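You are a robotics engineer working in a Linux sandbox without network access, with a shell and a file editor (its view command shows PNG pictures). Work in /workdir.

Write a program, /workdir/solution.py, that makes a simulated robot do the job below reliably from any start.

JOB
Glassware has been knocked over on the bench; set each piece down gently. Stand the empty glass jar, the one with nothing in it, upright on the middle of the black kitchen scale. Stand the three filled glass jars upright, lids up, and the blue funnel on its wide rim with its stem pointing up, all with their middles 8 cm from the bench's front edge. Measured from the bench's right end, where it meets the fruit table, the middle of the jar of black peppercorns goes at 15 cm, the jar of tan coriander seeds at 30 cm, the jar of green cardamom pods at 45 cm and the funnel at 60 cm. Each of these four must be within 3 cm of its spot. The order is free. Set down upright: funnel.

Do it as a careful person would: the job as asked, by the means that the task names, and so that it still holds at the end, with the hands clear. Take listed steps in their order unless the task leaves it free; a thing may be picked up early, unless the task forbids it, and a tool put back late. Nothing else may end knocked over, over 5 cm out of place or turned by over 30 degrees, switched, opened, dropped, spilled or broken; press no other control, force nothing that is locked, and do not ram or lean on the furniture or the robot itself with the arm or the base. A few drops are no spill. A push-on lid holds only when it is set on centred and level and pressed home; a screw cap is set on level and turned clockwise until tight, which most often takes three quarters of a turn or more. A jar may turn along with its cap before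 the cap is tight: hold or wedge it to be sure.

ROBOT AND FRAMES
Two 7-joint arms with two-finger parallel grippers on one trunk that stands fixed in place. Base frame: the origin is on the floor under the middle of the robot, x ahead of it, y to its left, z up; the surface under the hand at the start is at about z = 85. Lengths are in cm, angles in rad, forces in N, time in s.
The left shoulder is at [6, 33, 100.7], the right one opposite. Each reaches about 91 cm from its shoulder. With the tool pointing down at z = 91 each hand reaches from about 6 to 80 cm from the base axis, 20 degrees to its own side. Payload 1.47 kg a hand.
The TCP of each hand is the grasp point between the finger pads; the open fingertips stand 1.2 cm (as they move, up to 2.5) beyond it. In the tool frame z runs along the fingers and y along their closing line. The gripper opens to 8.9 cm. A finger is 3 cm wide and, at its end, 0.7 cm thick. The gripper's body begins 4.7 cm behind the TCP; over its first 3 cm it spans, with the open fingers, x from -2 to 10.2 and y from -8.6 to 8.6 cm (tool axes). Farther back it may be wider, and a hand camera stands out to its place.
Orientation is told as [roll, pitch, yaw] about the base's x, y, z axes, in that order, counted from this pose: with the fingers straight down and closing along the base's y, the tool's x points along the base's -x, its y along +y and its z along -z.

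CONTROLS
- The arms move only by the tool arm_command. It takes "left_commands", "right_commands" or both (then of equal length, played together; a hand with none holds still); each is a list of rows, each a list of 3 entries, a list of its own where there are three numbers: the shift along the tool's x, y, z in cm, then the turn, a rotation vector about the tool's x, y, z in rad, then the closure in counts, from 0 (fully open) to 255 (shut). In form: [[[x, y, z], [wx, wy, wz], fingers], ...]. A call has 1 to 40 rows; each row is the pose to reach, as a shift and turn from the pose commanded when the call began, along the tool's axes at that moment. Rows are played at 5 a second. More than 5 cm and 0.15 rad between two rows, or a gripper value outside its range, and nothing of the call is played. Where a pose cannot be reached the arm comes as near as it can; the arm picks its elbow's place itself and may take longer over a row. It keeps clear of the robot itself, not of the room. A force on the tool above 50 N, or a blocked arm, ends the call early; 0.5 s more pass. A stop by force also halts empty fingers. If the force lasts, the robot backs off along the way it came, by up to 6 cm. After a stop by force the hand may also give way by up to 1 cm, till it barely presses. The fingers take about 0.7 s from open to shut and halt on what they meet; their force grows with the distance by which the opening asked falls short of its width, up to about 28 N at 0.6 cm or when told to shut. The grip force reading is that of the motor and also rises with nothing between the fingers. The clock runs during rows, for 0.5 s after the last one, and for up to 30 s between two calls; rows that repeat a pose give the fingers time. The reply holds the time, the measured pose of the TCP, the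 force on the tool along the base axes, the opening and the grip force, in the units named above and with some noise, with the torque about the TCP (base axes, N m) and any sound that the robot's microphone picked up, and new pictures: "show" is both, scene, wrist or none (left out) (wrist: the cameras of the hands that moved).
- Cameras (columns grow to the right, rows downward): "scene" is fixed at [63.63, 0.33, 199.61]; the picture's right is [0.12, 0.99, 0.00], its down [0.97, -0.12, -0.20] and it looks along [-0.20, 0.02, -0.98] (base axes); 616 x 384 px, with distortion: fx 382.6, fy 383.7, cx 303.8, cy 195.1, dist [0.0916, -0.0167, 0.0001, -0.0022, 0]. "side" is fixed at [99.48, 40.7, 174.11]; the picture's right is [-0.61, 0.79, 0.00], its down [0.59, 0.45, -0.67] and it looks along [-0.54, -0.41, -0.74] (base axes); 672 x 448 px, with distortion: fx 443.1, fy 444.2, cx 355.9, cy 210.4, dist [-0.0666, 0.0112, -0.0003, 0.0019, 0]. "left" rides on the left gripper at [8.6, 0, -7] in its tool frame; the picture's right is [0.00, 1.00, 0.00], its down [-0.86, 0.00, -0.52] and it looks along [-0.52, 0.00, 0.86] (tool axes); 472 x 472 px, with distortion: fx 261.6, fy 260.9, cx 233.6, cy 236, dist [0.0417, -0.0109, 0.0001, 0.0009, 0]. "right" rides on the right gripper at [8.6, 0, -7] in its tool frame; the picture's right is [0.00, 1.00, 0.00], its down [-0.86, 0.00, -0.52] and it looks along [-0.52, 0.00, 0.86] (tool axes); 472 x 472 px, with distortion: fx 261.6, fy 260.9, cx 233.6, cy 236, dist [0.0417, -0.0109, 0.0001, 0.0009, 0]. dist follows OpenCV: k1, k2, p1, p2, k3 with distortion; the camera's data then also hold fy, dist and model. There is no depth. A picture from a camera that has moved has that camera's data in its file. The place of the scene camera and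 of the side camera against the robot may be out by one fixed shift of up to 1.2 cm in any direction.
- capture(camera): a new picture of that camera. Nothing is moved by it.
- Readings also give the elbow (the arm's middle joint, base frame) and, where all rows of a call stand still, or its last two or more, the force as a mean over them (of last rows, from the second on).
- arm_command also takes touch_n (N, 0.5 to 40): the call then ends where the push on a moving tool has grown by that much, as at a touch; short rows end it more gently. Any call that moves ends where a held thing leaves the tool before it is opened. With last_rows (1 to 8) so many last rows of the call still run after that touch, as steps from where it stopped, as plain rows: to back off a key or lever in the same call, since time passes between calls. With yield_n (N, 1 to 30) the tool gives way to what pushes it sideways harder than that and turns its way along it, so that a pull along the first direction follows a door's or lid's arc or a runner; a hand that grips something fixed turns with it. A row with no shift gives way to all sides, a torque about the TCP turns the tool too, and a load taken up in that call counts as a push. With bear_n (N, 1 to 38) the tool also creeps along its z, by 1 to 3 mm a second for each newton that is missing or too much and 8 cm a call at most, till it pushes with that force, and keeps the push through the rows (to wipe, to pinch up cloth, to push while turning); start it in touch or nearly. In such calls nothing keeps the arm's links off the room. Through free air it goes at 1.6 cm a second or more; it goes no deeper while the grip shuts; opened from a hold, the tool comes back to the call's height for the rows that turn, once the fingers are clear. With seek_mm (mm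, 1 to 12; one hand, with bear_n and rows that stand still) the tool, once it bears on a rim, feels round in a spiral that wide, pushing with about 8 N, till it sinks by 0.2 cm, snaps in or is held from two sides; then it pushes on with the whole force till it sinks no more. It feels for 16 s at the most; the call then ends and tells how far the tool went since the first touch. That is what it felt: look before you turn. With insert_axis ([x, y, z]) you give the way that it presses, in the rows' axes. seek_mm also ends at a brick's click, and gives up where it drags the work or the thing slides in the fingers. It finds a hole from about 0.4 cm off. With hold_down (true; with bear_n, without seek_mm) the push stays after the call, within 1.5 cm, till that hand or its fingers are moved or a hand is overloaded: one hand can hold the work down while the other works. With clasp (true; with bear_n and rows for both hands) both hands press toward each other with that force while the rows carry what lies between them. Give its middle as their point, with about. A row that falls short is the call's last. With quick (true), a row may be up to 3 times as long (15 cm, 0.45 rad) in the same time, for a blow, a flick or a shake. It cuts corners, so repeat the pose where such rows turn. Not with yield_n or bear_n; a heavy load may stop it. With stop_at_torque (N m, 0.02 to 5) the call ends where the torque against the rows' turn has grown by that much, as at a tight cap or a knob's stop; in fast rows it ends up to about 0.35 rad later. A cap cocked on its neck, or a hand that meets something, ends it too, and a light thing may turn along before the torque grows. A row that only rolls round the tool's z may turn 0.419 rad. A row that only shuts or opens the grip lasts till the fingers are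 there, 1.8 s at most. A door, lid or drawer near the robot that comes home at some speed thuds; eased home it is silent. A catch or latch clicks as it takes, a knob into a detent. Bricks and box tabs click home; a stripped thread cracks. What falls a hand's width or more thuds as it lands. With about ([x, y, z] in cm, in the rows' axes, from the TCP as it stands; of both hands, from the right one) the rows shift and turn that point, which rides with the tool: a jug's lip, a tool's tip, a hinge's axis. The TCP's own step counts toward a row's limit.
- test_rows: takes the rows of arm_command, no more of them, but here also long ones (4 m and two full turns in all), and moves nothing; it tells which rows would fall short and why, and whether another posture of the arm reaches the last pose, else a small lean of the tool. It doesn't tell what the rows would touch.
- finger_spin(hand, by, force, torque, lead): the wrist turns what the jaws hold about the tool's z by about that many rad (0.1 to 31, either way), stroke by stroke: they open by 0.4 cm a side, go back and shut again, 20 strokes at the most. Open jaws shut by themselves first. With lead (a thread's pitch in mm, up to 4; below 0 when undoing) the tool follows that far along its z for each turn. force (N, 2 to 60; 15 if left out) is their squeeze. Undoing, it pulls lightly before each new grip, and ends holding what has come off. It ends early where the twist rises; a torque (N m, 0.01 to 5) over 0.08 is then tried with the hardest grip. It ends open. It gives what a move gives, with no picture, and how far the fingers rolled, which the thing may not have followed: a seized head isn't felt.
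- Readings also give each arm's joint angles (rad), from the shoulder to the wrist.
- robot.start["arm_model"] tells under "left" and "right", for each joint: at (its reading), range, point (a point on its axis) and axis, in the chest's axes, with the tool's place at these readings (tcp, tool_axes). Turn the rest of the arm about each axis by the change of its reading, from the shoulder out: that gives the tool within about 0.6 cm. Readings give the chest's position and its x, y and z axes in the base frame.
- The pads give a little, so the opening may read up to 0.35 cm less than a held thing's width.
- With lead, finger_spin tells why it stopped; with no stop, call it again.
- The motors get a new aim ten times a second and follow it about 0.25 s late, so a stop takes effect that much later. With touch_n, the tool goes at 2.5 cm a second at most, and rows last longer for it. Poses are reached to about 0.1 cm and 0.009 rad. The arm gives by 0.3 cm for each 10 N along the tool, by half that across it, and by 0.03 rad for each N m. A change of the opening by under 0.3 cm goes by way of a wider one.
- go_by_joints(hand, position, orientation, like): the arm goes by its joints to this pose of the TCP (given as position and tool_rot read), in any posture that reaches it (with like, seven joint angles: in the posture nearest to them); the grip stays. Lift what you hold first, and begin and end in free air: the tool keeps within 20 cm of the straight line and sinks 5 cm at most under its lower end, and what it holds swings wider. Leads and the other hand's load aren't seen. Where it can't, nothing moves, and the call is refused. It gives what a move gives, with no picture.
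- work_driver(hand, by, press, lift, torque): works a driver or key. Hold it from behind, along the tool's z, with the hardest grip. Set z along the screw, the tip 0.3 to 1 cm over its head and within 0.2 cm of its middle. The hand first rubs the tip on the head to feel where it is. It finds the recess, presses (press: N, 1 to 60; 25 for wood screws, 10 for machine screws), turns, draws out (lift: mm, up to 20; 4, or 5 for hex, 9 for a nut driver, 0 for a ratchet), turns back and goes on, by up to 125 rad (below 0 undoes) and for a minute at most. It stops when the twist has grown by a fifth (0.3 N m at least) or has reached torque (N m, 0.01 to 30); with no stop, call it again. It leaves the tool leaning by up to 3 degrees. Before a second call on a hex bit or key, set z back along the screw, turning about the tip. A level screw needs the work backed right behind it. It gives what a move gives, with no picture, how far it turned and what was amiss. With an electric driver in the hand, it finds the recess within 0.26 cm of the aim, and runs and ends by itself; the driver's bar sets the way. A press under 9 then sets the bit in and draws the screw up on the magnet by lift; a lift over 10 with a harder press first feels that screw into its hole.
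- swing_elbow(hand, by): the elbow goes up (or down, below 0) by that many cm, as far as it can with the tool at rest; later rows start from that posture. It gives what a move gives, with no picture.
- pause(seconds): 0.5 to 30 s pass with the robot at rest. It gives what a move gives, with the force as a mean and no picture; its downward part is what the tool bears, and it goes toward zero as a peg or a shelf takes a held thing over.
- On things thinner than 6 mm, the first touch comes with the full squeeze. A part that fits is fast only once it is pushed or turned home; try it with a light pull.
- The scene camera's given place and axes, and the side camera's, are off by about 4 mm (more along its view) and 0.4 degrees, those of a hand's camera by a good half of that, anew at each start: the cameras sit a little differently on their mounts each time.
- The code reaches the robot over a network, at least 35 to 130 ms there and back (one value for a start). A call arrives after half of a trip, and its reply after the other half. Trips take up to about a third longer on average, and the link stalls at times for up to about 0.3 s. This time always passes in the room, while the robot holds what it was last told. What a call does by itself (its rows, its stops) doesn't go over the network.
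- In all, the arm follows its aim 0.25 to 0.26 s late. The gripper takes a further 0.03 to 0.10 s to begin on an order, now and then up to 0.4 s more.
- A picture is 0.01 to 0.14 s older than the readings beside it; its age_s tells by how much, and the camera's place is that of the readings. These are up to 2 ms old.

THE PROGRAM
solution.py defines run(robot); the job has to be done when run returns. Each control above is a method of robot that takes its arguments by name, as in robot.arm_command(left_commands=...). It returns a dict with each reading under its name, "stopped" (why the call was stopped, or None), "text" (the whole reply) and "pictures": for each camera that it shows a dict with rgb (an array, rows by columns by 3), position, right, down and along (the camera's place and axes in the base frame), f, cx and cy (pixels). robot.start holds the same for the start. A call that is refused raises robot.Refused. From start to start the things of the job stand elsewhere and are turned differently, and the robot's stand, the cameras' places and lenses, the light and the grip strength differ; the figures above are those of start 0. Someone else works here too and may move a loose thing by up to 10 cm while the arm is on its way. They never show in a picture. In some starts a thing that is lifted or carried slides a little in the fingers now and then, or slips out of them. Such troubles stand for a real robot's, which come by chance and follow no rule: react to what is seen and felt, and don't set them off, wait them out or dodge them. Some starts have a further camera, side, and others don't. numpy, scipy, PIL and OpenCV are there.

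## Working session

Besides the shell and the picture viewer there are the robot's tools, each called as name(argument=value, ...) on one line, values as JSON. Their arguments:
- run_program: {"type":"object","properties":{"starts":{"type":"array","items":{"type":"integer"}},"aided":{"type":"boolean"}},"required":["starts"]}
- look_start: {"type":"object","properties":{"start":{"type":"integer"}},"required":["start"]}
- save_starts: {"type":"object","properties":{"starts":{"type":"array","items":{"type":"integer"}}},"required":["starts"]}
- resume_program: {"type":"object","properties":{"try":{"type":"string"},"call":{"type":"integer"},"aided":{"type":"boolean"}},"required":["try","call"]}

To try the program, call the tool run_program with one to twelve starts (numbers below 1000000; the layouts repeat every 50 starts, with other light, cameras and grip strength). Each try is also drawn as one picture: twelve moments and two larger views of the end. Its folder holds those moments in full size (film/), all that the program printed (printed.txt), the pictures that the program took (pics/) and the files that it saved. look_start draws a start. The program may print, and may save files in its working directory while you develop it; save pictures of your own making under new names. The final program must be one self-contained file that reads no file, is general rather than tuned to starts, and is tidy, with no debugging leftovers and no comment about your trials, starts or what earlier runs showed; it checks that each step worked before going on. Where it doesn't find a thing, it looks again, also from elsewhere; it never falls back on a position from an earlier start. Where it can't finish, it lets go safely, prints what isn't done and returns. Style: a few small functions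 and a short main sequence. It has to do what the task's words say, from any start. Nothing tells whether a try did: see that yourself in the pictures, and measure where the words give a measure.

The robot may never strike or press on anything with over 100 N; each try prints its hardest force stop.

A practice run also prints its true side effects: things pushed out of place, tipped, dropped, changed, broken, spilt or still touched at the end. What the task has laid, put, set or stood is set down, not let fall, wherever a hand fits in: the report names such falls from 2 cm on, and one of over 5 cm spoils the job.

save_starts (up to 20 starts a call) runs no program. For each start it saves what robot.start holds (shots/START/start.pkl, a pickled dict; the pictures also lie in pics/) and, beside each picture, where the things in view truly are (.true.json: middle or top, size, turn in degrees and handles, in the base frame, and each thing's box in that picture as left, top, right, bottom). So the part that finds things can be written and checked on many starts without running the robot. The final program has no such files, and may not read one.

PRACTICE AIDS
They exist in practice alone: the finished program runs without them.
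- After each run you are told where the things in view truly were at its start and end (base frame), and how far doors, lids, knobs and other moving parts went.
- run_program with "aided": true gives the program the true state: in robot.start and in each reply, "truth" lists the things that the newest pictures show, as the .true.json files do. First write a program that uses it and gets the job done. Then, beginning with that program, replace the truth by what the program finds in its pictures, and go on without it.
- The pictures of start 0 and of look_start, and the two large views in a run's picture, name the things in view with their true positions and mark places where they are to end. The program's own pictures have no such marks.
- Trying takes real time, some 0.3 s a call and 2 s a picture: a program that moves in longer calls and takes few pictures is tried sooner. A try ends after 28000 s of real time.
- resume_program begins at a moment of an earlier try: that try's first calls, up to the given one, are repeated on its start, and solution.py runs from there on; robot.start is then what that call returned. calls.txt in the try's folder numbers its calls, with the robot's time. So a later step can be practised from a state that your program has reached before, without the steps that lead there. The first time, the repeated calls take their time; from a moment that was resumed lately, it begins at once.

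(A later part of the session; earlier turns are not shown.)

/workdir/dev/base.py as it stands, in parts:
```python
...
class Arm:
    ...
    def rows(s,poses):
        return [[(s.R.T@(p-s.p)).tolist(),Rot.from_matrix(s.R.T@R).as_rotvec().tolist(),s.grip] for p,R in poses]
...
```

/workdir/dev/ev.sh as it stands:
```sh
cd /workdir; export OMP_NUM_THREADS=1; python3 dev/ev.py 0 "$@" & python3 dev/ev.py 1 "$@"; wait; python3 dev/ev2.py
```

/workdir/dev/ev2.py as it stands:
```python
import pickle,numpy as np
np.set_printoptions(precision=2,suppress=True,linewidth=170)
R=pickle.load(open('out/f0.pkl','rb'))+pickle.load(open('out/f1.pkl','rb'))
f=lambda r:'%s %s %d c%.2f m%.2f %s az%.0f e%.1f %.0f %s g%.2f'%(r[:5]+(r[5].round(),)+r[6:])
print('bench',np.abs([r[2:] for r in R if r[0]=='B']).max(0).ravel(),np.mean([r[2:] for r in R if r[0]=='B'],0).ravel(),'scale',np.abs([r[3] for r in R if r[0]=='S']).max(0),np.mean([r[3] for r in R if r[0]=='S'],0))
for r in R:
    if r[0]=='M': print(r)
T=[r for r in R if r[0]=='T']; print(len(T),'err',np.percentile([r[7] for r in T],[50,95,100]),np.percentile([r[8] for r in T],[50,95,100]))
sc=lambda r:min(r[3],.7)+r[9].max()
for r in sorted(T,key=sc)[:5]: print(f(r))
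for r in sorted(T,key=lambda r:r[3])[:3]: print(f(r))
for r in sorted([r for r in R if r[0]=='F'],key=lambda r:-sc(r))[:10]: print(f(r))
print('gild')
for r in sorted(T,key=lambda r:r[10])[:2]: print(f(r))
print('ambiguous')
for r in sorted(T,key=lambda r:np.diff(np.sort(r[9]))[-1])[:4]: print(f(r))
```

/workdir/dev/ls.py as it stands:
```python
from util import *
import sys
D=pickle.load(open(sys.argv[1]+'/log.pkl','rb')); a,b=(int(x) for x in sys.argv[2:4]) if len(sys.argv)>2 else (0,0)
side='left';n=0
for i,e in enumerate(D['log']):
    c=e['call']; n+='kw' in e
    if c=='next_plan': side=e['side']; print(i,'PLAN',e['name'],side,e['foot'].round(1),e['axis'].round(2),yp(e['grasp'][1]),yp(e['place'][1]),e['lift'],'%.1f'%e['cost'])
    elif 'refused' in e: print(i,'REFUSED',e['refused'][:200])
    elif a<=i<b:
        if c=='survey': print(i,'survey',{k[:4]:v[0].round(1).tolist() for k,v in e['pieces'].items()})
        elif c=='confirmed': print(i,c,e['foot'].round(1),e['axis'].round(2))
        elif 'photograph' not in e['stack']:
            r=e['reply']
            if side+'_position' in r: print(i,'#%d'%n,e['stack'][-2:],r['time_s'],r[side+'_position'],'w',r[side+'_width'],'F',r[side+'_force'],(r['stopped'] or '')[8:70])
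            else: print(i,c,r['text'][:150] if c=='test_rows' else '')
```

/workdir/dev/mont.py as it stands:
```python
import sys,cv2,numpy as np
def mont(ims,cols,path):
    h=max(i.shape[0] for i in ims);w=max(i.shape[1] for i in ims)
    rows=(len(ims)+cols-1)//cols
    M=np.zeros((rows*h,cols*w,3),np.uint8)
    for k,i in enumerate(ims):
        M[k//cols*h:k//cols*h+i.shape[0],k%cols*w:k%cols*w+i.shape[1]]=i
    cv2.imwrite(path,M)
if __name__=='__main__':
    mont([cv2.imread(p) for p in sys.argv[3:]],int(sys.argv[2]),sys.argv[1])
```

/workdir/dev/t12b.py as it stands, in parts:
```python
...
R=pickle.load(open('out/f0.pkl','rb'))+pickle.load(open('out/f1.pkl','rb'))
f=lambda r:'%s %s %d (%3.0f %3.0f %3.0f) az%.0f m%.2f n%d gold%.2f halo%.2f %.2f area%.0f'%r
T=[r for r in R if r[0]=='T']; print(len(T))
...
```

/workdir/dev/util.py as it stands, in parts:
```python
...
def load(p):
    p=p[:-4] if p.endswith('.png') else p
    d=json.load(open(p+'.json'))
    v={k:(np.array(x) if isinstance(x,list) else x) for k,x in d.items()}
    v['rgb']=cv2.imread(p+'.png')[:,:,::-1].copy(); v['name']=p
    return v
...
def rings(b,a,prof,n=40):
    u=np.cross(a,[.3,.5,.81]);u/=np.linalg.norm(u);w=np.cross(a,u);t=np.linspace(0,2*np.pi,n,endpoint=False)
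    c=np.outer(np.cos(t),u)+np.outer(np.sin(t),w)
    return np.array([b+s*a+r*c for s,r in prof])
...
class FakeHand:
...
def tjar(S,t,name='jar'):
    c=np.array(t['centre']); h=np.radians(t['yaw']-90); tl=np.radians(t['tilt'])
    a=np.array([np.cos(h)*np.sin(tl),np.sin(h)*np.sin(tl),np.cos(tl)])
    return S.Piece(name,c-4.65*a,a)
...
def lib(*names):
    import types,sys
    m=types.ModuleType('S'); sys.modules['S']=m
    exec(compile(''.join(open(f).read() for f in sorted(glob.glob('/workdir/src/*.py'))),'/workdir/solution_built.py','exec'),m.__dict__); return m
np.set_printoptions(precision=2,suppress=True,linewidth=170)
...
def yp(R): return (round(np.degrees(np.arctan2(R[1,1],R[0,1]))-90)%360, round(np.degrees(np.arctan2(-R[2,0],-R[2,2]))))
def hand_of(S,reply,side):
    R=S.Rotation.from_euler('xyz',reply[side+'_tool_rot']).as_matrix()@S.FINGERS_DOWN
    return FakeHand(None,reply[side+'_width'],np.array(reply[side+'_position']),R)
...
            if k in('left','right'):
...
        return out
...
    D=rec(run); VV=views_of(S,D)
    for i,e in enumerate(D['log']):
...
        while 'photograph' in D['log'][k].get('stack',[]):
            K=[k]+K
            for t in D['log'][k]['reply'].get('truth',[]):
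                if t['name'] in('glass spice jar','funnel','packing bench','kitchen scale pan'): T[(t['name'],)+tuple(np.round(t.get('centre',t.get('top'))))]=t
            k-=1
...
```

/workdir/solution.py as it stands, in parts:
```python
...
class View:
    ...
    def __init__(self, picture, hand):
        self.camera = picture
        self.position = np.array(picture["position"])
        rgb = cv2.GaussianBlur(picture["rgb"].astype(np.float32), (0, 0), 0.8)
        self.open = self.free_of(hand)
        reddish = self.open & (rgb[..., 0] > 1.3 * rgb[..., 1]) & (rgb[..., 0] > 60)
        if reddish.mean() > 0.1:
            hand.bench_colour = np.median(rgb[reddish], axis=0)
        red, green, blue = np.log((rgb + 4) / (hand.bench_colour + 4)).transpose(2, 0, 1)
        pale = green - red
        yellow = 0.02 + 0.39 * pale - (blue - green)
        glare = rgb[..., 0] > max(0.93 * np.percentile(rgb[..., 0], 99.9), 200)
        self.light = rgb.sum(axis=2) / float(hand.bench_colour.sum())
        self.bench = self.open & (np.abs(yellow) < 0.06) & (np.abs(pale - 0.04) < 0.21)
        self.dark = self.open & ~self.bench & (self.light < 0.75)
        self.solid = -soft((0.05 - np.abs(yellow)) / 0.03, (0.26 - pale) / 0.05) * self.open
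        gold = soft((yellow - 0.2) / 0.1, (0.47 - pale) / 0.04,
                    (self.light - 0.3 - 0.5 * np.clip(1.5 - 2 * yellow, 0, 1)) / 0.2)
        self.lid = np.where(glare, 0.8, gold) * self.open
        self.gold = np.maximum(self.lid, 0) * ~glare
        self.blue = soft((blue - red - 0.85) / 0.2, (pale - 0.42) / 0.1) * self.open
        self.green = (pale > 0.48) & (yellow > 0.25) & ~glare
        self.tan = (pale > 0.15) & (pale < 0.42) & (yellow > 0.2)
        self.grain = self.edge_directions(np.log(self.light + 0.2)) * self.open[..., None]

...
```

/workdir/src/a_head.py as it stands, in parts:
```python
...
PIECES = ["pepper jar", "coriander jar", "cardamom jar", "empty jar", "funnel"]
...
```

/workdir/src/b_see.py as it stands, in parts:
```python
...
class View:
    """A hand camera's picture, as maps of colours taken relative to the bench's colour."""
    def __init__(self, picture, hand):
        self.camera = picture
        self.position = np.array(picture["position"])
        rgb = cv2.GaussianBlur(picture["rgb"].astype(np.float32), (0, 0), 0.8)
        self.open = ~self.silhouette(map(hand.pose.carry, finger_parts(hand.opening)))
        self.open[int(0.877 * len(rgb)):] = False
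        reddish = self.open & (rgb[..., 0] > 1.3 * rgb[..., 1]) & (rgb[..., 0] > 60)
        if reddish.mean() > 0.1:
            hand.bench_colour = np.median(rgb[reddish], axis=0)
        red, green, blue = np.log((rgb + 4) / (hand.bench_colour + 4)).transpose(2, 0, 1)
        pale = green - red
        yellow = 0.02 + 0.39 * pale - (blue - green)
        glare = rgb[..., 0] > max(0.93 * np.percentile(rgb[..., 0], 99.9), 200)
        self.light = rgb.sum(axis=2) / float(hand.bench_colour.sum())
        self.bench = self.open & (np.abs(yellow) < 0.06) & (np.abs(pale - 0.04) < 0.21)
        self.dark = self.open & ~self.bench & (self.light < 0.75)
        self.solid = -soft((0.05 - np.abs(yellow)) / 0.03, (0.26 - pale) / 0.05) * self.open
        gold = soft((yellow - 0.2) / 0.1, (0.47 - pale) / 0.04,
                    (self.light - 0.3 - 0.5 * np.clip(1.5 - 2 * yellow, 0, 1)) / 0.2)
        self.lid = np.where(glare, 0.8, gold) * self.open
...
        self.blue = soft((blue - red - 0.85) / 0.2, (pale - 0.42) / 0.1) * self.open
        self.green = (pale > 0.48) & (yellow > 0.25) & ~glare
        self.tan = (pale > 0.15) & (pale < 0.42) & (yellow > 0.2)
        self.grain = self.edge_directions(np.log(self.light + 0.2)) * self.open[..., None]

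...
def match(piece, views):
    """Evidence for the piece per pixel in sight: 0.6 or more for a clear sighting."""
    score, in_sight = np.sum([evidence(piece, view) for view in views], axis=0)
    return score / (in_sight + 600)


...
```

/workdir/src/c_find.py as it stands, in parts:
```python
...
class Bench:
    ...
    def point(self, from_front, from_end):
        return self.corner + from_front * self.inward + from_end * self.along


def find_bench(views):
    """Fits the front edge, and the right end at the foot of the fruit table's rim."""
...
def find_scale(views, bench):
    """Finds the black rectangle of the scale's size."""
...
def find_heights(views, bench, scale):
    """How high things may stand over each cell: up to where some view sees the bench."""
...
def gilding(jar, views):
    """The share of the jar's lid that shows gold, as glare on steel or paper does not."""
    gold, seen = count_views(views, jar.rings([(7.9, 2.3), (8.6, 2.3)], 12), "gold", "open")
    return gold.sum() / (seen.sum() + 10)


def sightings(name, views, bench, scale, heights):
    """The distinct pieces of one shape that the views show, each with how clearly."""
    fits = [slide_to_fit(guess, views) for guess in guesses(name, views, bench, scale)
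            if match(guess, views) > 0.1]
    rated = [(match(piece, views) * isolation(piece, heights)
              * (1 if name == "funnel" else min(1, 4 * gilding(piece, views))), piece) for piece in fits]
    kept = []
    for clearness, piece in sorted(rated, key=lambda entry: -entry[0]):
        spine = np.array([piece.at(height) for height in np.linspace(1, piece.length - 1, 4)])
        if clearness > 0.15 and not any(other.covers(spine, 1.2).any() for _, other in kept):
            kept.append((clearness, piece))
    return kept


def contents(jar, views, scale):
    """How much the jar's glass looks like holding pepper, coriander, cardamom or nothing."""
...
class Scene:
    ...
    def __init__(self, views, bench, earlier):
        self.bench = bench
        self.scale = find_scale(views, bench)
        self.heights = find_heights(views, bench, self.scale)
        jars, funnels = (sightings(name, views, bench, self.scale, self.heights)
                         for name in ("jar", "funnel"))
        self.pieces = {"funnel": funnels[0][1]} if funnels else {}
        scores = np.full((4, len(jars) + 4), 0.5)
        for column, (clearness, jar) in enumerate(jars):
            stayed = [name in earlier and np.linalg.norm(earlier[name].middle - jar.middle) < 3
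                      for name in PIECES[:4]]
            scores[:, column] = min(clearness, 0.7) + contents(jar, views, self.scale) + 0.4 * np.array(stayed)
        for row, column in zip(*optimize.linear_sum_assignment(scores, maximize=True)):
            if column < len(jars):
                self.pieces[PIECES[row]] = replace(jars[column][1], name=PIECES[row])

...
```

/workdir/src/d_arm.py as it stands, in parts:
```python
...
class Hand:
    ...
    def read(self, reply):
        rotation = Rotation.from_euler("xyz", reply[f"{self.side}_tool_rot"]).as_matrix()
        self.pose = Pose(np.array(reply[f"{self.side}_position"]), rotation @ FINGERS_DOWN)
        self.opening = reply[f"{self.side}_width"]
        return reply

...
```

```bash
cd /workdir && python3 - <<'E'
s=open('dev/util.py').read()
a=s.index("def rec(run)")
s=s[:a]+'''def rec(run): return pickle.load(open(f'{run}/log.pkl','rb'))
def yp(R): return (round(np.degrees(np.arctan2(R[1,1],R[0,1]))-90)%360, round(np.degrees(np.arctan2(-R[2,0],-R[2,2]))))
def hand_of(S,reply,side):
    R=S.Rotation.from_euler('xyz',reply[side+'_tool_rot']).as_matrix()@S.FINGERS_DOWN
    return FakeHand(None,reply[side+'_width'],np.array(reply[side+'_position']),R)
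class views_of:
    "index -> list of Views, made when asked for"
    def __init__(s,S,D): s.S,s.D,s.col=S,D,{}
    def __getitem__(s,i):
        L=s.D['log']; last=next((e['reply'] for e in L[i::-1] if 'left_position' in e.get('reply',{})),s.D['start']); out=[]
        for k,v in L[i]['pics'].items():
            if k in('left','right'):
                h=hand_of(s.S,last,k)
                if k in s.col: h.bench_colour=s.col[k]
                V=s.S.View(dict(v,rgb=cv2.imdecode(v['rgb'],1)),h); V.hand=h; V.side=k; s.col[k]=h.bench_colour; out.append(V)
        return out
def rec_surveys(S,run,only=None):
    D=rec(run); VV=views_of(S,D)
    for i,e in enumerate(D['log']):
        if e['call']!='survey' or (only and i not in only): continue
        K=[];k=i-1;T={}
        while 'photograph' in D['log'][k].get('stack',[]):
            K=[k]+K
            for t in D['log'][k]['reply'].get('truth',[]):
                if t['name'] in('glass spice jar','funnel','packing bench','kitchen scale pan'): T[(t['name'],)+tuple(np.round(t.get('centre',t.get('top'))))]=t
            k-=1
        yield dict(i=i,V=[v for k in K[:5] for v in VV[k]],truth=list(T.values()),got=e)
'''
open('dev/util.py','w').write(s)
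s=open('src/b_see.py').read()
s=s.replace("self.gold = np.maximum(self.lid, 0) * ~glare","self.gold = np.maximum(gold, 0) * self.open")
open('src/b_see.py','w').write(s)
s=open('src/c_find.py').read()
s=s.replace("jar.rings([(8.2, 2.0), (9.0, 2.0)], 12)","jar.rings([(7.9, 2.3), (8.6, 2.3)], 12)")
open('src/c_find.py','w').write(s)
E
cat > dev/ev.py <<'E'
"evaluate survey perception on recorded aided runs: prints real/phantom statistics"
from util import *
import sys,time,itertools
S=lib(); runs=sys.argv[2:]; part=int(sys.argv[1]); rows=[]
for run in runs[part::2]:
    b=None
    for sv in itertools.islice(rec_surveys(S,run),8):
        V=sv['V']
        if b is None:
            b=S.find_bench(V)
            B=[t for t in rec(run)['start']['truth'] if t['name']=='packing bench'][0]['top']; rows.append(('B',run[5:],b.point(8,15)[:2]-[B[0]-5,B[1]-87],b.point(8,60)[:2]-[B[0]-5,B[1]-42]))
        sc=S.find_scale(V,b); H=S.find_heights(V,b,sc)
        TJ=[tjar(S,t) for t in sv['truth'] if t['name']=='glass spice jar']; hit=set()
        pan=[t['top'] for t in sv['truth'] if t['name']=='kitchen scale pan']
        if pan: rows.append(('S',run[5:],sv['i'],(sc.top+S.SCALE_PAN_SHIFT*sc.axis-pan[0])[:2]))
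        for c,j in S.sightings('jar',V,b,sc,H):
            k=int(np.argmin([np.linalg.norm(t.middle-j.middle) for t in TJ])); e=np.linalg.norm(TJ[k].middle-j.middle); an=np.degrees(np.arccos(min(1,abs(TJ[k].axis@j.axis))))
            real=e<1.5 and an<15
            if real: hit.add(k)
            rows.append(('T' if real else 'F',run[5:],sv['i'],c,S.match(j,V),j.middle,j.axis[2],e,an,S.contents(j,V,sc),S.gilding(j,V)))
        for k in set(range(len(TJ)))-hit: rows.append(('M',run[5:],sv['i'],TJ[k].middle,TJ[k].axis))
pickle.dump(rows,open('out/f%d.pkl'%part,'wb'))
E
rm -f out/f?.pkl; time sh dev/ev.sh runs/008_*
```

```text
bench [0.37 0.55 0.38 0.55] [ 0.09 -0.01  0.13 -0.01] scale [0.88 0.5 ] [-0.61  0.16]
156 err [0.23 0.36 0.54] [0.   0.7  1.65]
T 008_start9 169 c1.14 m1.19 [ 30. -32.  90.] az1 e0.3 0 [0.16 0.07 0.   0.06] g0.53
T 008_start9 140 c1.14 m1.19 [ 30. -32.  90.] az1 e0.3 0 [0.16 0.07 0.   0.05] g0.52
T 008_start9 113 c1.11 m1.17 [ 31. -32.  90.] az1 e0.3 0 [0.16 0.06 0.   0.07] g0.50
T 008_start9 63 c1.14 m1.20 [ 30. -32.  90.] az1 e0.3 0 [0.17 0.06 0.   0.05] g0.55
T 008_start9 36 c1.13 m1.18 [ 30. -32.  90.] az1 e0.3 0 [0.17 0.06 0.   0.05] g0.52
T 008_start18 9 c0.57 m0.60 [ 57. -15.  88.] az0 e0.3 0 [0.01 0.74 0.   0.  ] g0.72
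T 008_start12 36 c0.57 m0.62 [ 49. -14.  88.] az0 e0.1 0 [0.01 0.11 0.67 0.  ] g0.67
T 008_start18 36 c0.57 m0.60 [ 57. -15.  88.] az0 e0.3 0 [0.01 0.74 0.   0.  ] g0.74
F 008_start7 36 c0.19 m0.45 [58. 59. 88.] az0 e58.0 13 [0.02 0.66 0.   0.  ] g0.68
F 008_start7 63 c0.16 m0.43 [61. 56. 88.] az0 e55.7 14 [0.02 0.65 0.   0.  ] g0.82
F 008_start1 146 c0.20 m0.55 [64. 59. 88.] az0 e38.8 90 [0.   0.59 0.   0.  ] g0.63
F 008_start7 9 c0.19 m0.49 [54. 55. 88.] az0 e53.4 70 [0.02 0.59 0.   0.  ] g0.68
F 008_start2 117 c0.17 m0.48 [58. 53. 88.] az0 e37.8 90 [0.02 0.61 0.   0.  ] g0.82
F 008_start1 9 c0.24 m0.53 [63. 59. 88.] az0 e58.2 25 [0.01 0.54 0.   0.  ] g0.65
F 008_start2 36 c0.15 m0.47 [58. 53. 88.] az0 e56.8 90 [0.02 0.62 0.   0.  ] g0.82
F 008_start7 117 c0.15 m0.43 [60. 58. 88.] az0 e39.4 90 [0.02 0.62 0.   0.  ] g0.78
F 008_start12 146 c0.20 m0.49 [54. 55. 88.] az0 e33.1 90 [0.01 0.55 0.   0.  ] g0.79
F 008_start1 90 c0.24 m0.54 [63. 59. 88.] az0 e58.4 44 [0.01 0.51 0.   0.  ] g0.75
gild
T 008_start12 90 c0.98 m0.98 [30. -7. 90.] az1 e0.1 0 [0.09 0.24 0.33 0.  ] g0.37
T 008_start12 117 c0.98 m0.98 [30. -7. 90.] az1 e0.1 0 [0.11 0.25 0.31 0.  ] g0.37
ambiguous
T 008_start12 117 c0.98 m0.98 [30. -7. 90.] az1 e0.1 0 [0.11 0.25 0.31 0.  ] g0.37
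T 008_start12 90 c0.98 m0.98 [30. -7. 90.] az1 e0.1 0 [0.09 0.24 0.33 0.  ] g0.37
T 008_start9 140 c1.14 m1.19 [ 30. -32.  90.] az1 e0.3 0 [0.16 0.07 0.   0.05] g0.52
T 008_start9 113 c1.11 m1.17 [ 31. -32.  90.] az1 e0.3 0 [0.16 0.06 0.   0.07] g0.50
real	3m25.296s
user	6m20.517s
sys	0m1.552s
```

```bash
cd /workdir && python3 - <<'E'
s=open('src/c_find.py').read()
a=s.index("        scores = np.full"); b=s.index("        for row, column in")
s=s[:a]+'''        scores = np.full((4, len(jars) + 4), 0.4)
        for column, (clearness, jar) in enumerate(jars):
            stayed = [name in earlier and np.linalg.norm(earlier[name].middle - jar.middle) < 3
                      for name in PIECES[:4]]
            looks = contents(jar, views, self.scale)
            scores[:, column] = min(clearness, 0.6) * (1 + looks + 0.4 * np.array(stayed))
'''+s[b:]
s=s.replace("if clearness > 0.15 and","if clearness > 0.26 and")
open('src/c_find.py','w').write(s)
import pickle,numpy as np
R=pickle.load(open('out/f0.pkl','rb'))+pickle.load(open('out/f1.pkl','rb'))
for r in sorted([r for r in R if r[0]=='F'],key=lambda r:-r[3])[:6]: print(r[1:3],'%.2f %.2f'%r[3:5],r[5].round(),r[9].round(2),'%.2f'%r[10])
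D=pickle.load(open('runs/007_start2/log.pkl','rb'))
for i,e in enumerate(D['log'][156:178],156):
    r=e.get('reply')
    if r and e['pics']: print(i,r.get('time_s'),[t['centre'] for t in r.get('truth',[]) if t['name']=='funnel'],end='; ')
E
echo; python3 dev/ls.py runs/008_start9 100 106 | grep -v PLAN;  python3 dev/ls.py runs/008_start1 23 30 | grep -v PLAN; python3 dev/ls.py runs/008_start1 50 57 | grep -v PLAN
```

```text
('008_start12', 117) 0.41 0.49 [79. 45. 88.] [0.01 0.16 0.   0.14] 0.77
('008_start12', 63) 0.41 0.48 [79. 45. 88.] [0.01 0.17 0.   0.13] 0.73
('008_start1', 146) 0.41 0.52 [84. 45. 88.] [0.01 0.15 0.   0.16] 0.79
('008_start12', 9) 0.41 0.49 [79. 45. 88.] [0.01 0.17 0.   0.13] 0.75
('008_start2', 146) 0.41 0.47 [79. 40. 88.] [0.03 0.12 0.   0.18] 0.66
('008_start12', 90) 0.41 0.49 [79. 45. 88.] [0.01 0.16 0.   0.13] 0.75
158 303.8 [[32.1, 1.7, 91.2]]; 159 306.6 [[32.1, 1.7, 91.2]]; 160 309.0 [[32.1, 1.7, 91.2]]; 161 311.4 [[32.1, 1.7, 91.2]]; 167 None [[32.1, 1.7, 91.2]]; 170 None [[37.4, 0.7, 91.2]]; 174 334.0 [[37.4, 0.7, 91.2]]; 175 336.8 [[37.4, 0.7, 91.2]]; 176 338.6 [[37.4, 0.7, 91.2]]; 177 340.9 [[37.4, 0.7, 91.2]]; 
100 #82 ['move', 'slide'] 208.2 [46.69, 7.03, 88.11] w 7.68 F [0.0, 0.3, -0.5] 
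101 capture 
102 confirmed [52.5  7.  87.6] [-1.    0.01  0.  ]
103 #84 ['pick', 'grip'] 209.9 [46.69, 7.02, 88.12] w 5.36 F [0.0, 0.6, 0.7] 
104 #85 ['move', 'slide'] 211.6 [46.85, 6.93, 93.08] w 0.01 F [0.4, 0.1, 5.8] 
105 #86 ['rest', 'slide'] 212.6 [46.88, 6.92, 95.82] w 0.01 F [0.0, 0.2, 3.0] in row 3 (left hand): the held thing left the tool; the comman
23 #19 ['move', 'slide'] 51.2 [71.33, -25.99, 100.26] w 5.31 F [0.0, 0.1, -1.8] 
24 #20 ['move', 'slide'] 55.5 [34.95, -36.7, 99.83] w 5.31 F [-0.3, 0.1, -2.2] 
25 #21 ['lower', 'slide'] 58.9 [34.96, -36.36, 93.27] w 5.31 F [0.7, 0.0, -1.8] 
26 #22 ['lower', 'slide'] 60.6 [34.95, -36.4, 92.3] w 5.31 F [0.0, 0.2, 0.1] in row 6 (right hand): the force on the tool changed by as muc
27 #23 ['transfer', 'grip'] 61.8 [34.96, -36.4, 92.31] w 7.67 F [0.3, 0.0, -0.3] 
28 #24 ['rest', 'slide'] 63.9 [34.88, -36.6, 110.13] w 7.67 F [0.5, -0.2, -0.7] 
29 #25 ['rest', 'travel'] 66.1 [36.02, -40.02, 120.05] w 7.67 F [-0.3, -0.1, 0.2] 
50 #41 ['move', 'slide'] 106.5 [61.84, -26.32, 91.1] w 5.31 F [-0.5, 1.0, -1.0] 
51 #42 ['move', 'slide'] 111.2 [35.38, -21.41, 93.96] w 5.31 F [0.4, -0.2, -1.4] 
52 #43 ['lower', 'slide'] 112.8 [35.38, -21.41, 91.96] w 5.31 F [0.2, 0.4, -2.4] 
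53 #44 ['lower', 'slide'] 114.5 [35.34, -21.4, 91.01] w 5.31 F [-0.2, 0.7, -1.4] in row 6 (right hand): the force on the tool changed by as muc
54 #45 ['transfer', 'grip'] 115.7 [35.34, -21.4, 91.01] w 7.69 F [-0.7, 0.2, -0.1] 
55 #46 ['rest', 'slide'] 117.8 [35.41, -21.62, 109.95] w 7.69 F [0.4, 0.1, -0.4] 
56 #47 ['rest', 'travel'] 120.1 [36.03, -39.92, 119.98] w 7.69 F [-0.7, -0.7, 0.3] 
```

```bash
cd /workdir && wc -l src/* dev/* && cat src/a_head.py src/b_see.py
```

```text
  184 src/a_head.py
  144 src/b_see.py
  205 src/c_find.py
  132 src/d_arm.py
  107 src/e_plan.py
  133 src/f_do.py
   37 dev/base.py
    1 dev/build.sh
   14 dev/e1.py
   36 dev/e2.py
   61 dev/e3.py
   22 dev/ev.py
    1 dev/ev.sh
   16 dev/ev2.py
   26 dev/kin.py
   15 dev/ls.py
   10 dev/mont.py
    7 dev/sv.py
   27 dev/t1.py
   19 dev/t10.py
    7 dev/t11.py
   28 dev/t12.py
    9 dev/t12b.py
   16 dev/t13.py
   15 dev/t14.py
   10 dev/t15.py
   18 dev/t16.py
   20 dev/t17.py
    9 dev/t18.py
   10 dev/t19.py
   17 dev/t2.py
   18 dev/t20.py
   15 dev/t21.py
   17 dev/t22.py
    3 dev/t3.py
   37 dev/t4.py
   11 dev/t5.py
   24 dev/t6.py
   11 dev/t7.py
   18 dev/t8.py
   12 dev/t9.py
   88 dev/util.py
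   29 dev/wrap.py
 1639 total
"""Stands four glass jars and a funnel on their spots. Lengths are in cm, angles in rad.

Each round surveys the bench with the hand cameras, picks one piece that is not yet in
place, and carries it there. The job ends when a survey shows every piece on its spot.
"""
import contextlib
import itertools
from dataclasses import dataclass, replace

import cv2
import numpy as np
from scipy import ndimage, optimize, stats
from scipy.spatial.transform import Rotation

BENCH_Z = 85.0
FROM_FRONT = 8.0
FROM_END = {"pepper jar": 15.0, "coriander jar": 30.0, "cardamom jar": 45.0, "funnel": 60.0}
PIECES = ["pepper jar", "coriander jar", "cardamom jar", "empty jar", "funnel"]

# Round parts as (height along the axis, radius) of their rings.
GLASS = [(0.05, 2.42), (0.35, 2.62), (6.3, 2.62), (7.7, 2.25)]
LID = [(7.72, 2.45), (8.18, 2.54), (9.5, 2.54)]
CONE = [(0.0, 5.75), (0.45, 5.72), (7.0, 0.95)]
STEM = [(7.0, 0.95), (12.5, 0.56)]
FUNNEL_SLOPE = np.arctan2(CONE[0][1] - STEM[-1][1], STEM[-1][0])
SCALE_SIZE = np.array([22.0, 17.0, 1.8])
SCALE_PAN_SHIFT = 1.3
RIM_HEIGHT = 8.0
RIM_SHADOW = 0.7

# Where the hands take their pictures, as x, y, z and pitch; they rest at the last pose.
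SURVEY = {
    "left": [(56, 58, 116, -0.54), (52, 16, 118, -0.54), (34, 14, 120, -0.26),
             (40, 28, 114, -0.87), (36, 42, 120, -0.26)],
    "right": [(58, -36, 116, -0.54), (50, -13, 118, -0.54), (34, -14, 120, -0.26),
              (40, -30, 114, -0.87), (36, -40, 120, -0.26)],
}
SURVEY_SHIFTS = [(0, 0, 0), (4, 9, -2), (-6, -9, 3)]
# Grips, as the height along the piece's axis and how far the TCP stays short of it.
STEM_GRIP, TOP_GRIP, SIDE_GRIP = (8.8, 1.7), (7.2, 0.0), (5.3, 0.8)
TRAVEL_Z = 105.0
LIFTS = (3, 4.5, 6, 8, 10, 13, 16)
ROUNDS = 25

UP = np.array([0.0, 0.0, 1.0])
FINGERS_DOWN = np.diag([-1.0, 1.0, -1.0])
FULL_OPENING = 8.9


class Trouble(Exception):
    """A step did not work out."""


# ---------------------------------------------------------------- geometry

def heading(angle):
    return np.array([np.cos(angle), np.sin(angle), 0.0])


def turn(vector):
    return Rotation.from_rotvec(vector).as_matrix()


def tool_axes(yaw, pitch):
    """Level jaws. A positive pitch swings the fingers toward yaw and lowers the camera."""
    return Rotation.from_euler("yz", [-pitch, yaw]).as_matrix() @ FINGERS_DOWN


@dataclass
class Pose:
    """The TCP's position, and the tool's axes as columns."""
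    position: np.ndarray
    axes: np.ndarray

    def carry(self, points):
        return points @ self.axes.T + self.position

    def raised(self, by):
        return Pose(self.position + by * UP, self.axes)

    def at_height(self, z):
        return self.raised(z - self.position[2])

    def gap(self, other):
        """The shift and the turn to another pose, along this one's axes."""
        return (self.axes.T @ (other.position - self.position),
                Rotation.from_matrix(self.axes.T @ other.axes).as_rotvec())

    def toward(self, other, count):
        shift, rotation = self.gap(other)
        return [Pose(self.carry(shift * share), self.axes @ turn(rotation * share))
                for share in np.arange(1, count + 1) / count]


def box_points(low, high, step=1.5):
    sides = [np.linspace(a, b, int(abs(b - a) / step) + 2) for a, b in zip(low, high)]
    return np.array(list(itertools.product(*sides)))


def fingertip(opening):
    """How far the fingertips stand beyond the TCP; they swing out as they close."""
    return np.sqrt(5.5 ** 2 - (opening / 2 - 0.87) ** 2) - 3.0


def finger_parts(opening):
    """Convex point sets, in the tool frame, of both pads and their linkages."""
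    y, z = opening / 2, fingertip(opening)
    pad = np.vstack([box_points((-1.5, y, z - 1), (1.5, y + 0.7, z)),
                     box_points((-1.5, y, z - 4.5), (1.5, y + 1.3, z - 1.5))])
    link = np.vstack([box_points((-1.7, y + 0.3, z - 5), (1.7, y + 2.2, z - 3.7)),
                      box_points((-1.9, y + 1.0, z - 7.5), (1.9, y + 4.1, z - 5.5)),
                      box_points((-1.9, 1.2, -9.5), (1.9, 5.0, -8.0))])
    return [part * [1, side, 1] for part in (pad, link) for side in (1, -1)]


def hand_points(opening):
    """Points, in the tool frame, that outline the whole hand with its camera."""
    palm = box_points((-2.0, -2.5, -7.7), (2.0, 2.5, -4.9))
    camera = box_points((4.0, -2.2, -10.5), (10.2, 2.2, -5.8), 2.2)
    wrist = [[4.4 * np.cos(a), 4.8 * np.sin(a), z]
             for a in np.arange(12) * np.pi / 6 for z in range(-25, -8, 3)]
    return np.vstack(finger_parts(opening) + [palm, camera, wrist])


@dataclass
class Piece:
    """A jar or the funnel: the middle of its foot (base or wide rim) and its axis."""
    name: str
    foot: np.ndarray
    axis: np.ndarray

    @property
    def parts(self):
        return (CONE, STEM) if self.name == "funnel" else (GLASS, LID)

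    @property
    def length(self):
        return self.parts[1][-1][0]

    @property
    def opening(self):
        """How wide the fingers open for it."""
        return 5.0 if self.name == "funnel" else 7.7

    @property
    def middle(self):
        return self.at(self.length / 2)

    @property
    def upright(self):
        return self.axis[2] > 0.97

    def at(self, height):
        return self.foot + height * self.axis

    def rings(self, profile, count=24):
        u = np.cross(self.axis, [0.31, 0.53, 0.79])
        u /= np.linalg.norm(u)
        angles = np.arange(count) * 2 * np.pi / count
        circle = np.outer(np.cos(angles), u) + np.outer(np.sin(angles), np.cross(self.axis, u))
        return np.vstack([self.at(height) + radius * circle for height, radius in profile])

    def radius(self, height):
        return np.interp(height, *np.array(self.parts[0] + self.parts[1]).T)

    def surface(self):
        return self.rings([(h, self.radius(h)) for h in np.linspace(0, self.length, 8)], 12)

    def covers(self, points, margin):
        height = (points - self.foot) @ self.axis
        across = np.linalg.norm(points - self.foot - height[..., None] * self.axis, axis=-1)
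        return ((height > -0.3) & (height < self.length + margin)
                & (across < self.radius(height) + margin))

    def moved(self, rotation, shift):
        return replace(self, foot=rotation @ self.foot + shift, axis=rotation @ self.axis)

    def in_tool(self, pose):
        return self.moved(pose.axes.T, -pose.axes.T @ pose.position)

    def resting(self, level):
        """The same piece raised or lowered until it touches that level."""
        return self.moved(np.eye(3), UP * (level - self.surface()[:, 2].min()))


# ---------------------------------------------------------------- pictures

def soft(*margins):
    """+1 where all margins are met well, -1 where one is missed badly."""
    return np.clip(np.minimum.reduce(margins), -1, 1).astype(np.float32)


class View:
    """A hand camera's picture, as maps of colours taken relative to the bench's colour."""

    def __init__(self, picture, hand):
        self.camera = picture
        self.position = np.array(picture["position"])
        rgb = cv2.GaussianBlur(picture["rgb"].astype(np.float32), (0, 0), 0.8)
        self.open = ~self.silhouette(map(hand.pose.carry, finger_parts(hand.opening)))
        self.open[int(0.877 * len(rgb)):] = False
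        reddish = self.open & (rgb[..., 0] > 1.3 * rgb[..., 1]) & (rgb[..., 0] > 60)
        if reddish.mean() > 0.1:
            hand.bench_colour = np.median(rgb[reddish], axis=0)
        red, green, blue = np.log((rgb + 4) / (hand.bench_colour + 4)).transpose(2, 0, 1)
        pale = green - red
        yellow = 0.02 + 0.39 * pale - (blue - green)
        glare = rgb[..., 0] > max(0.93 * np.percentile(rgb[..., 0], 99.9), 200)
        self.light = rgb.sum(axis=2) / float(hand.bench_colour.sum())
        self.bench = self.open & (np.abs(yellow) < 0.06) & (np.abs(pale - 0.04) < 0.21)
        self.dark = self.open & ~self.bench & (self.light < 0.75)
        self.solid = -soft((0.05 - np.abs(yellow)) / 0.03, (0.26 - pale) / 0.05) * self.open
        gold = soft((yellow - 0.2) / 0.1, (0.47 - pale) / 0.04,
                    (self.light - 0.3 - 0.5 * np.clip(1.5 - 2 * yellow, 0, 1)) / 0.2)
        self.lid = np.where(glare, 0.8, gold) * self.open
        self.gold = np.maximum(gold, 0) * self.open
        self.blue = soft((blue - red - 0.85) / 0.2, (pale - 0.42) / 0.1) * self.open
        self.green = (pale > 0.48) & (yellow > 0.25) & ~glare
        self.tan = (pale > 0.15) & (pale < 0.42) & (yellow > 0.2)
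        self.grain = self.edge_directions(np.log(self.light + 0.2)) * self.open[..., None]

    def silhouette(self, bodies):
        """The pixels that these convex sets of points cover, with a margin."""
        mask = np.zeros(self.camera["rgb"].shape[:2], np.uint8)
        for points in bodies:
            cv2.fillConvexPoly(mask, cv2.convexHull(self.project(points).astype(np.int32)), 1)
        return cv2.dilate(mask, np.ones((13, 13), np.uint8)) > 0

    @staticmethod
    def edge_directions(image):
        """Per pixel, cosine and sine of twice the gradient's angle, faint edges included."""
        dx, dy = (cv2.Sobel(image, cv2.CV_32F, *order, scale=1 / 8) for order in ((1, 0), (0, 1)))
        xx, yy, xy = (cv2.GaussianBlur(p, (0, 0), 1.3) for p in (dx * dx, dy * dy, dx * dy))
        return np.dstack([xx - yy, 2 * xy]) / (xx + yy + 1e-4)[..., None]

    def project(self, points):
        c = self.camera
        rays = points - self.position
        depth = np.maximum(rays @ c["along"], 0.5)
        x, y = rays @ c["right"] / depth, rays @ c["down"] / depth
        k1, k2, p1, p2, k3 = c["dist"]
        r2 = np.minimum(x * x + y * y, 2.5)
        gain = 1 + r2 * (k1 + r2 * (k2 + r2 * k3))
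        column = c["f"] * (x * gain + 2 * p1 * x * y + p2 * (r2 + 2 * x * x)) + c["cx"]
        row = c["fy"] * (y * gain + p1 * (r2 + 2 * y * y) + 2 * p2 * x * y) + c["cy"]
        return np.stack([column, row], axis=-1)

    def sample(self, points, *images):
        """The images' values where the points appear; 0 outside of the picture."""
        column, row = np.moveaxis(np.rint(self.project(points)).astype(int), -1, 0)
        rows, columns = self.open.shape
        inside = (column >= 0) & (column < columns) & (row >= 0) & (row < rows)
        return [image[row * inside, column * inside] * inside for image in images]

    def draw(self, piece):
        """The window round a piece, its parts' masks and outlines there, and pixels per cm."""
        depth = max((piece.middle - self.position) @ self.camera["along"], 3.0)
        zoom = self.camera["f"] / depth
        outlines = [cv2.convexHull(self.project(piece.rings(part)).astype(np.float32))[:, 0]
                    for part in piece.parts]
        corners, size = np.vstack(outlines), self.open.shape[::-1]
        low = np.clip(corners.min(axis=0) - zoom - 2, 0, size).astype(int)
        high = np.clip(corners.max(axis=0) + zoom + 2, 0, size).astype(int)
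        if (high - low).min() < 3:
            return None
        masks = []
        for outline in outlines:
            mask = np.zeros((high - low)[::-1], np.uint8)
            cv2.fillConvexPoly(mask, ((outline - low) * 16).astype(np.int32), 255, cv2.LINE_AA, 4)
            masks.append(mask.astype(np.float32) / 255)
        return np.s_[low[1]:high[1], low[0]:high[0]], masks, outlines, zoom

    def edge_along(self, outline):
        """The length, in pixels, over which the picture has an edge along this outline."""
        loop = np.vstack([outline, outline[:1]])
        walked = np.r_[0, np.cumsum(np.linalg.norm(np.diff(loop, axis=0), axis=1))]
        stations = np.linspace(0, walked[-1], 97)
        x, y = (np.interp(stations, walked, c).astype(np.float32) for c in loop.T)
        angle = 2 * np.arctan2(np.diff(x), -np.diff(y))
        grain = cv2.remap(self.grain, (x[None, 1:] + x[:-1]) / 2, (y[None, 1:] + y[:-1]) / 2,
                          cv2.INTER_LINEAR)[0]
        return (grain[:, 0] @ np.cos(angle) + grain[:, 1] @ np.sin(angle)) * stations[1]


def evidence(piece, view):
    """How well the picture shows this piece, and how much of it is in sight, in pixels."""
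    drawn = view.draw(piece)
    if drawn is None:
        return 0.0, 0.0
    window, (lower, upper), outlines, zoom = drawn
    whole = np.maximum(lower, upper)
    in_sight = (whole * view.open[window]).sum()
    if piece.name == "funnel":
        return (whole * view.blue[window]).sum(), in_sight
    halo = cv2.dilate(whole, np.ones((2 * int(0.7 * zoom) + 1,) * 2, np.uint8)) - whole
    area = (1.5 * (upper * view.lid[window] - halo * view.gold[window])
            + 0.3 * whole * view.solid[window])
    return area.sum() + 0.5 * zoom * sum(map(view.edge_along, outlines)), in_sight


def match(piece, views):
    """Evidence for the piece per pixel in sight: 0.6 or more for a clear sighting."""
    score, in_sight = np.sum([evidence(piece, view) for view in views], axis=0)
    return score / (in_sight + 600)


def refine(piece, views, shifts, turns, pivot):
    """Shifts the piece along some directions, and turns it about some axes, to fit best."""
    freedom = np.array([[*s, 0, 0, 0] for s in shifts] + [[0, 0, 0, *t / 6] for t in turns])

    def posed(x):
        shift, rotation = np.split(x @ freedom, 2)
        return piece.moved(turn(rotation), pivot - turn(rotation) @ pivot + shift)

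    def misfit(x):
        return x @ x - sum(evidence(posed(x), view)[0] for view in views)

    x = np.zeros(len(freedom))
    for size in (0.8, -0.3):
        simplex = np.vstack([x, x + size * np.eye(len(x))])
        x = optimize.minimize(misfit, x, method="Nelder-Mead", options={
            "initial_simplex": simplex, "xatol": 0.05, "fatol": 10, "maxfev": 200}).x
    return posed(x)


def slide_to_fit(piece, views):
    """Refines a resting piece's place and heading."""
    return refine(piece, views, np.eye(3)[:2], [] if piece.upright else [UP], piece.middle)
```

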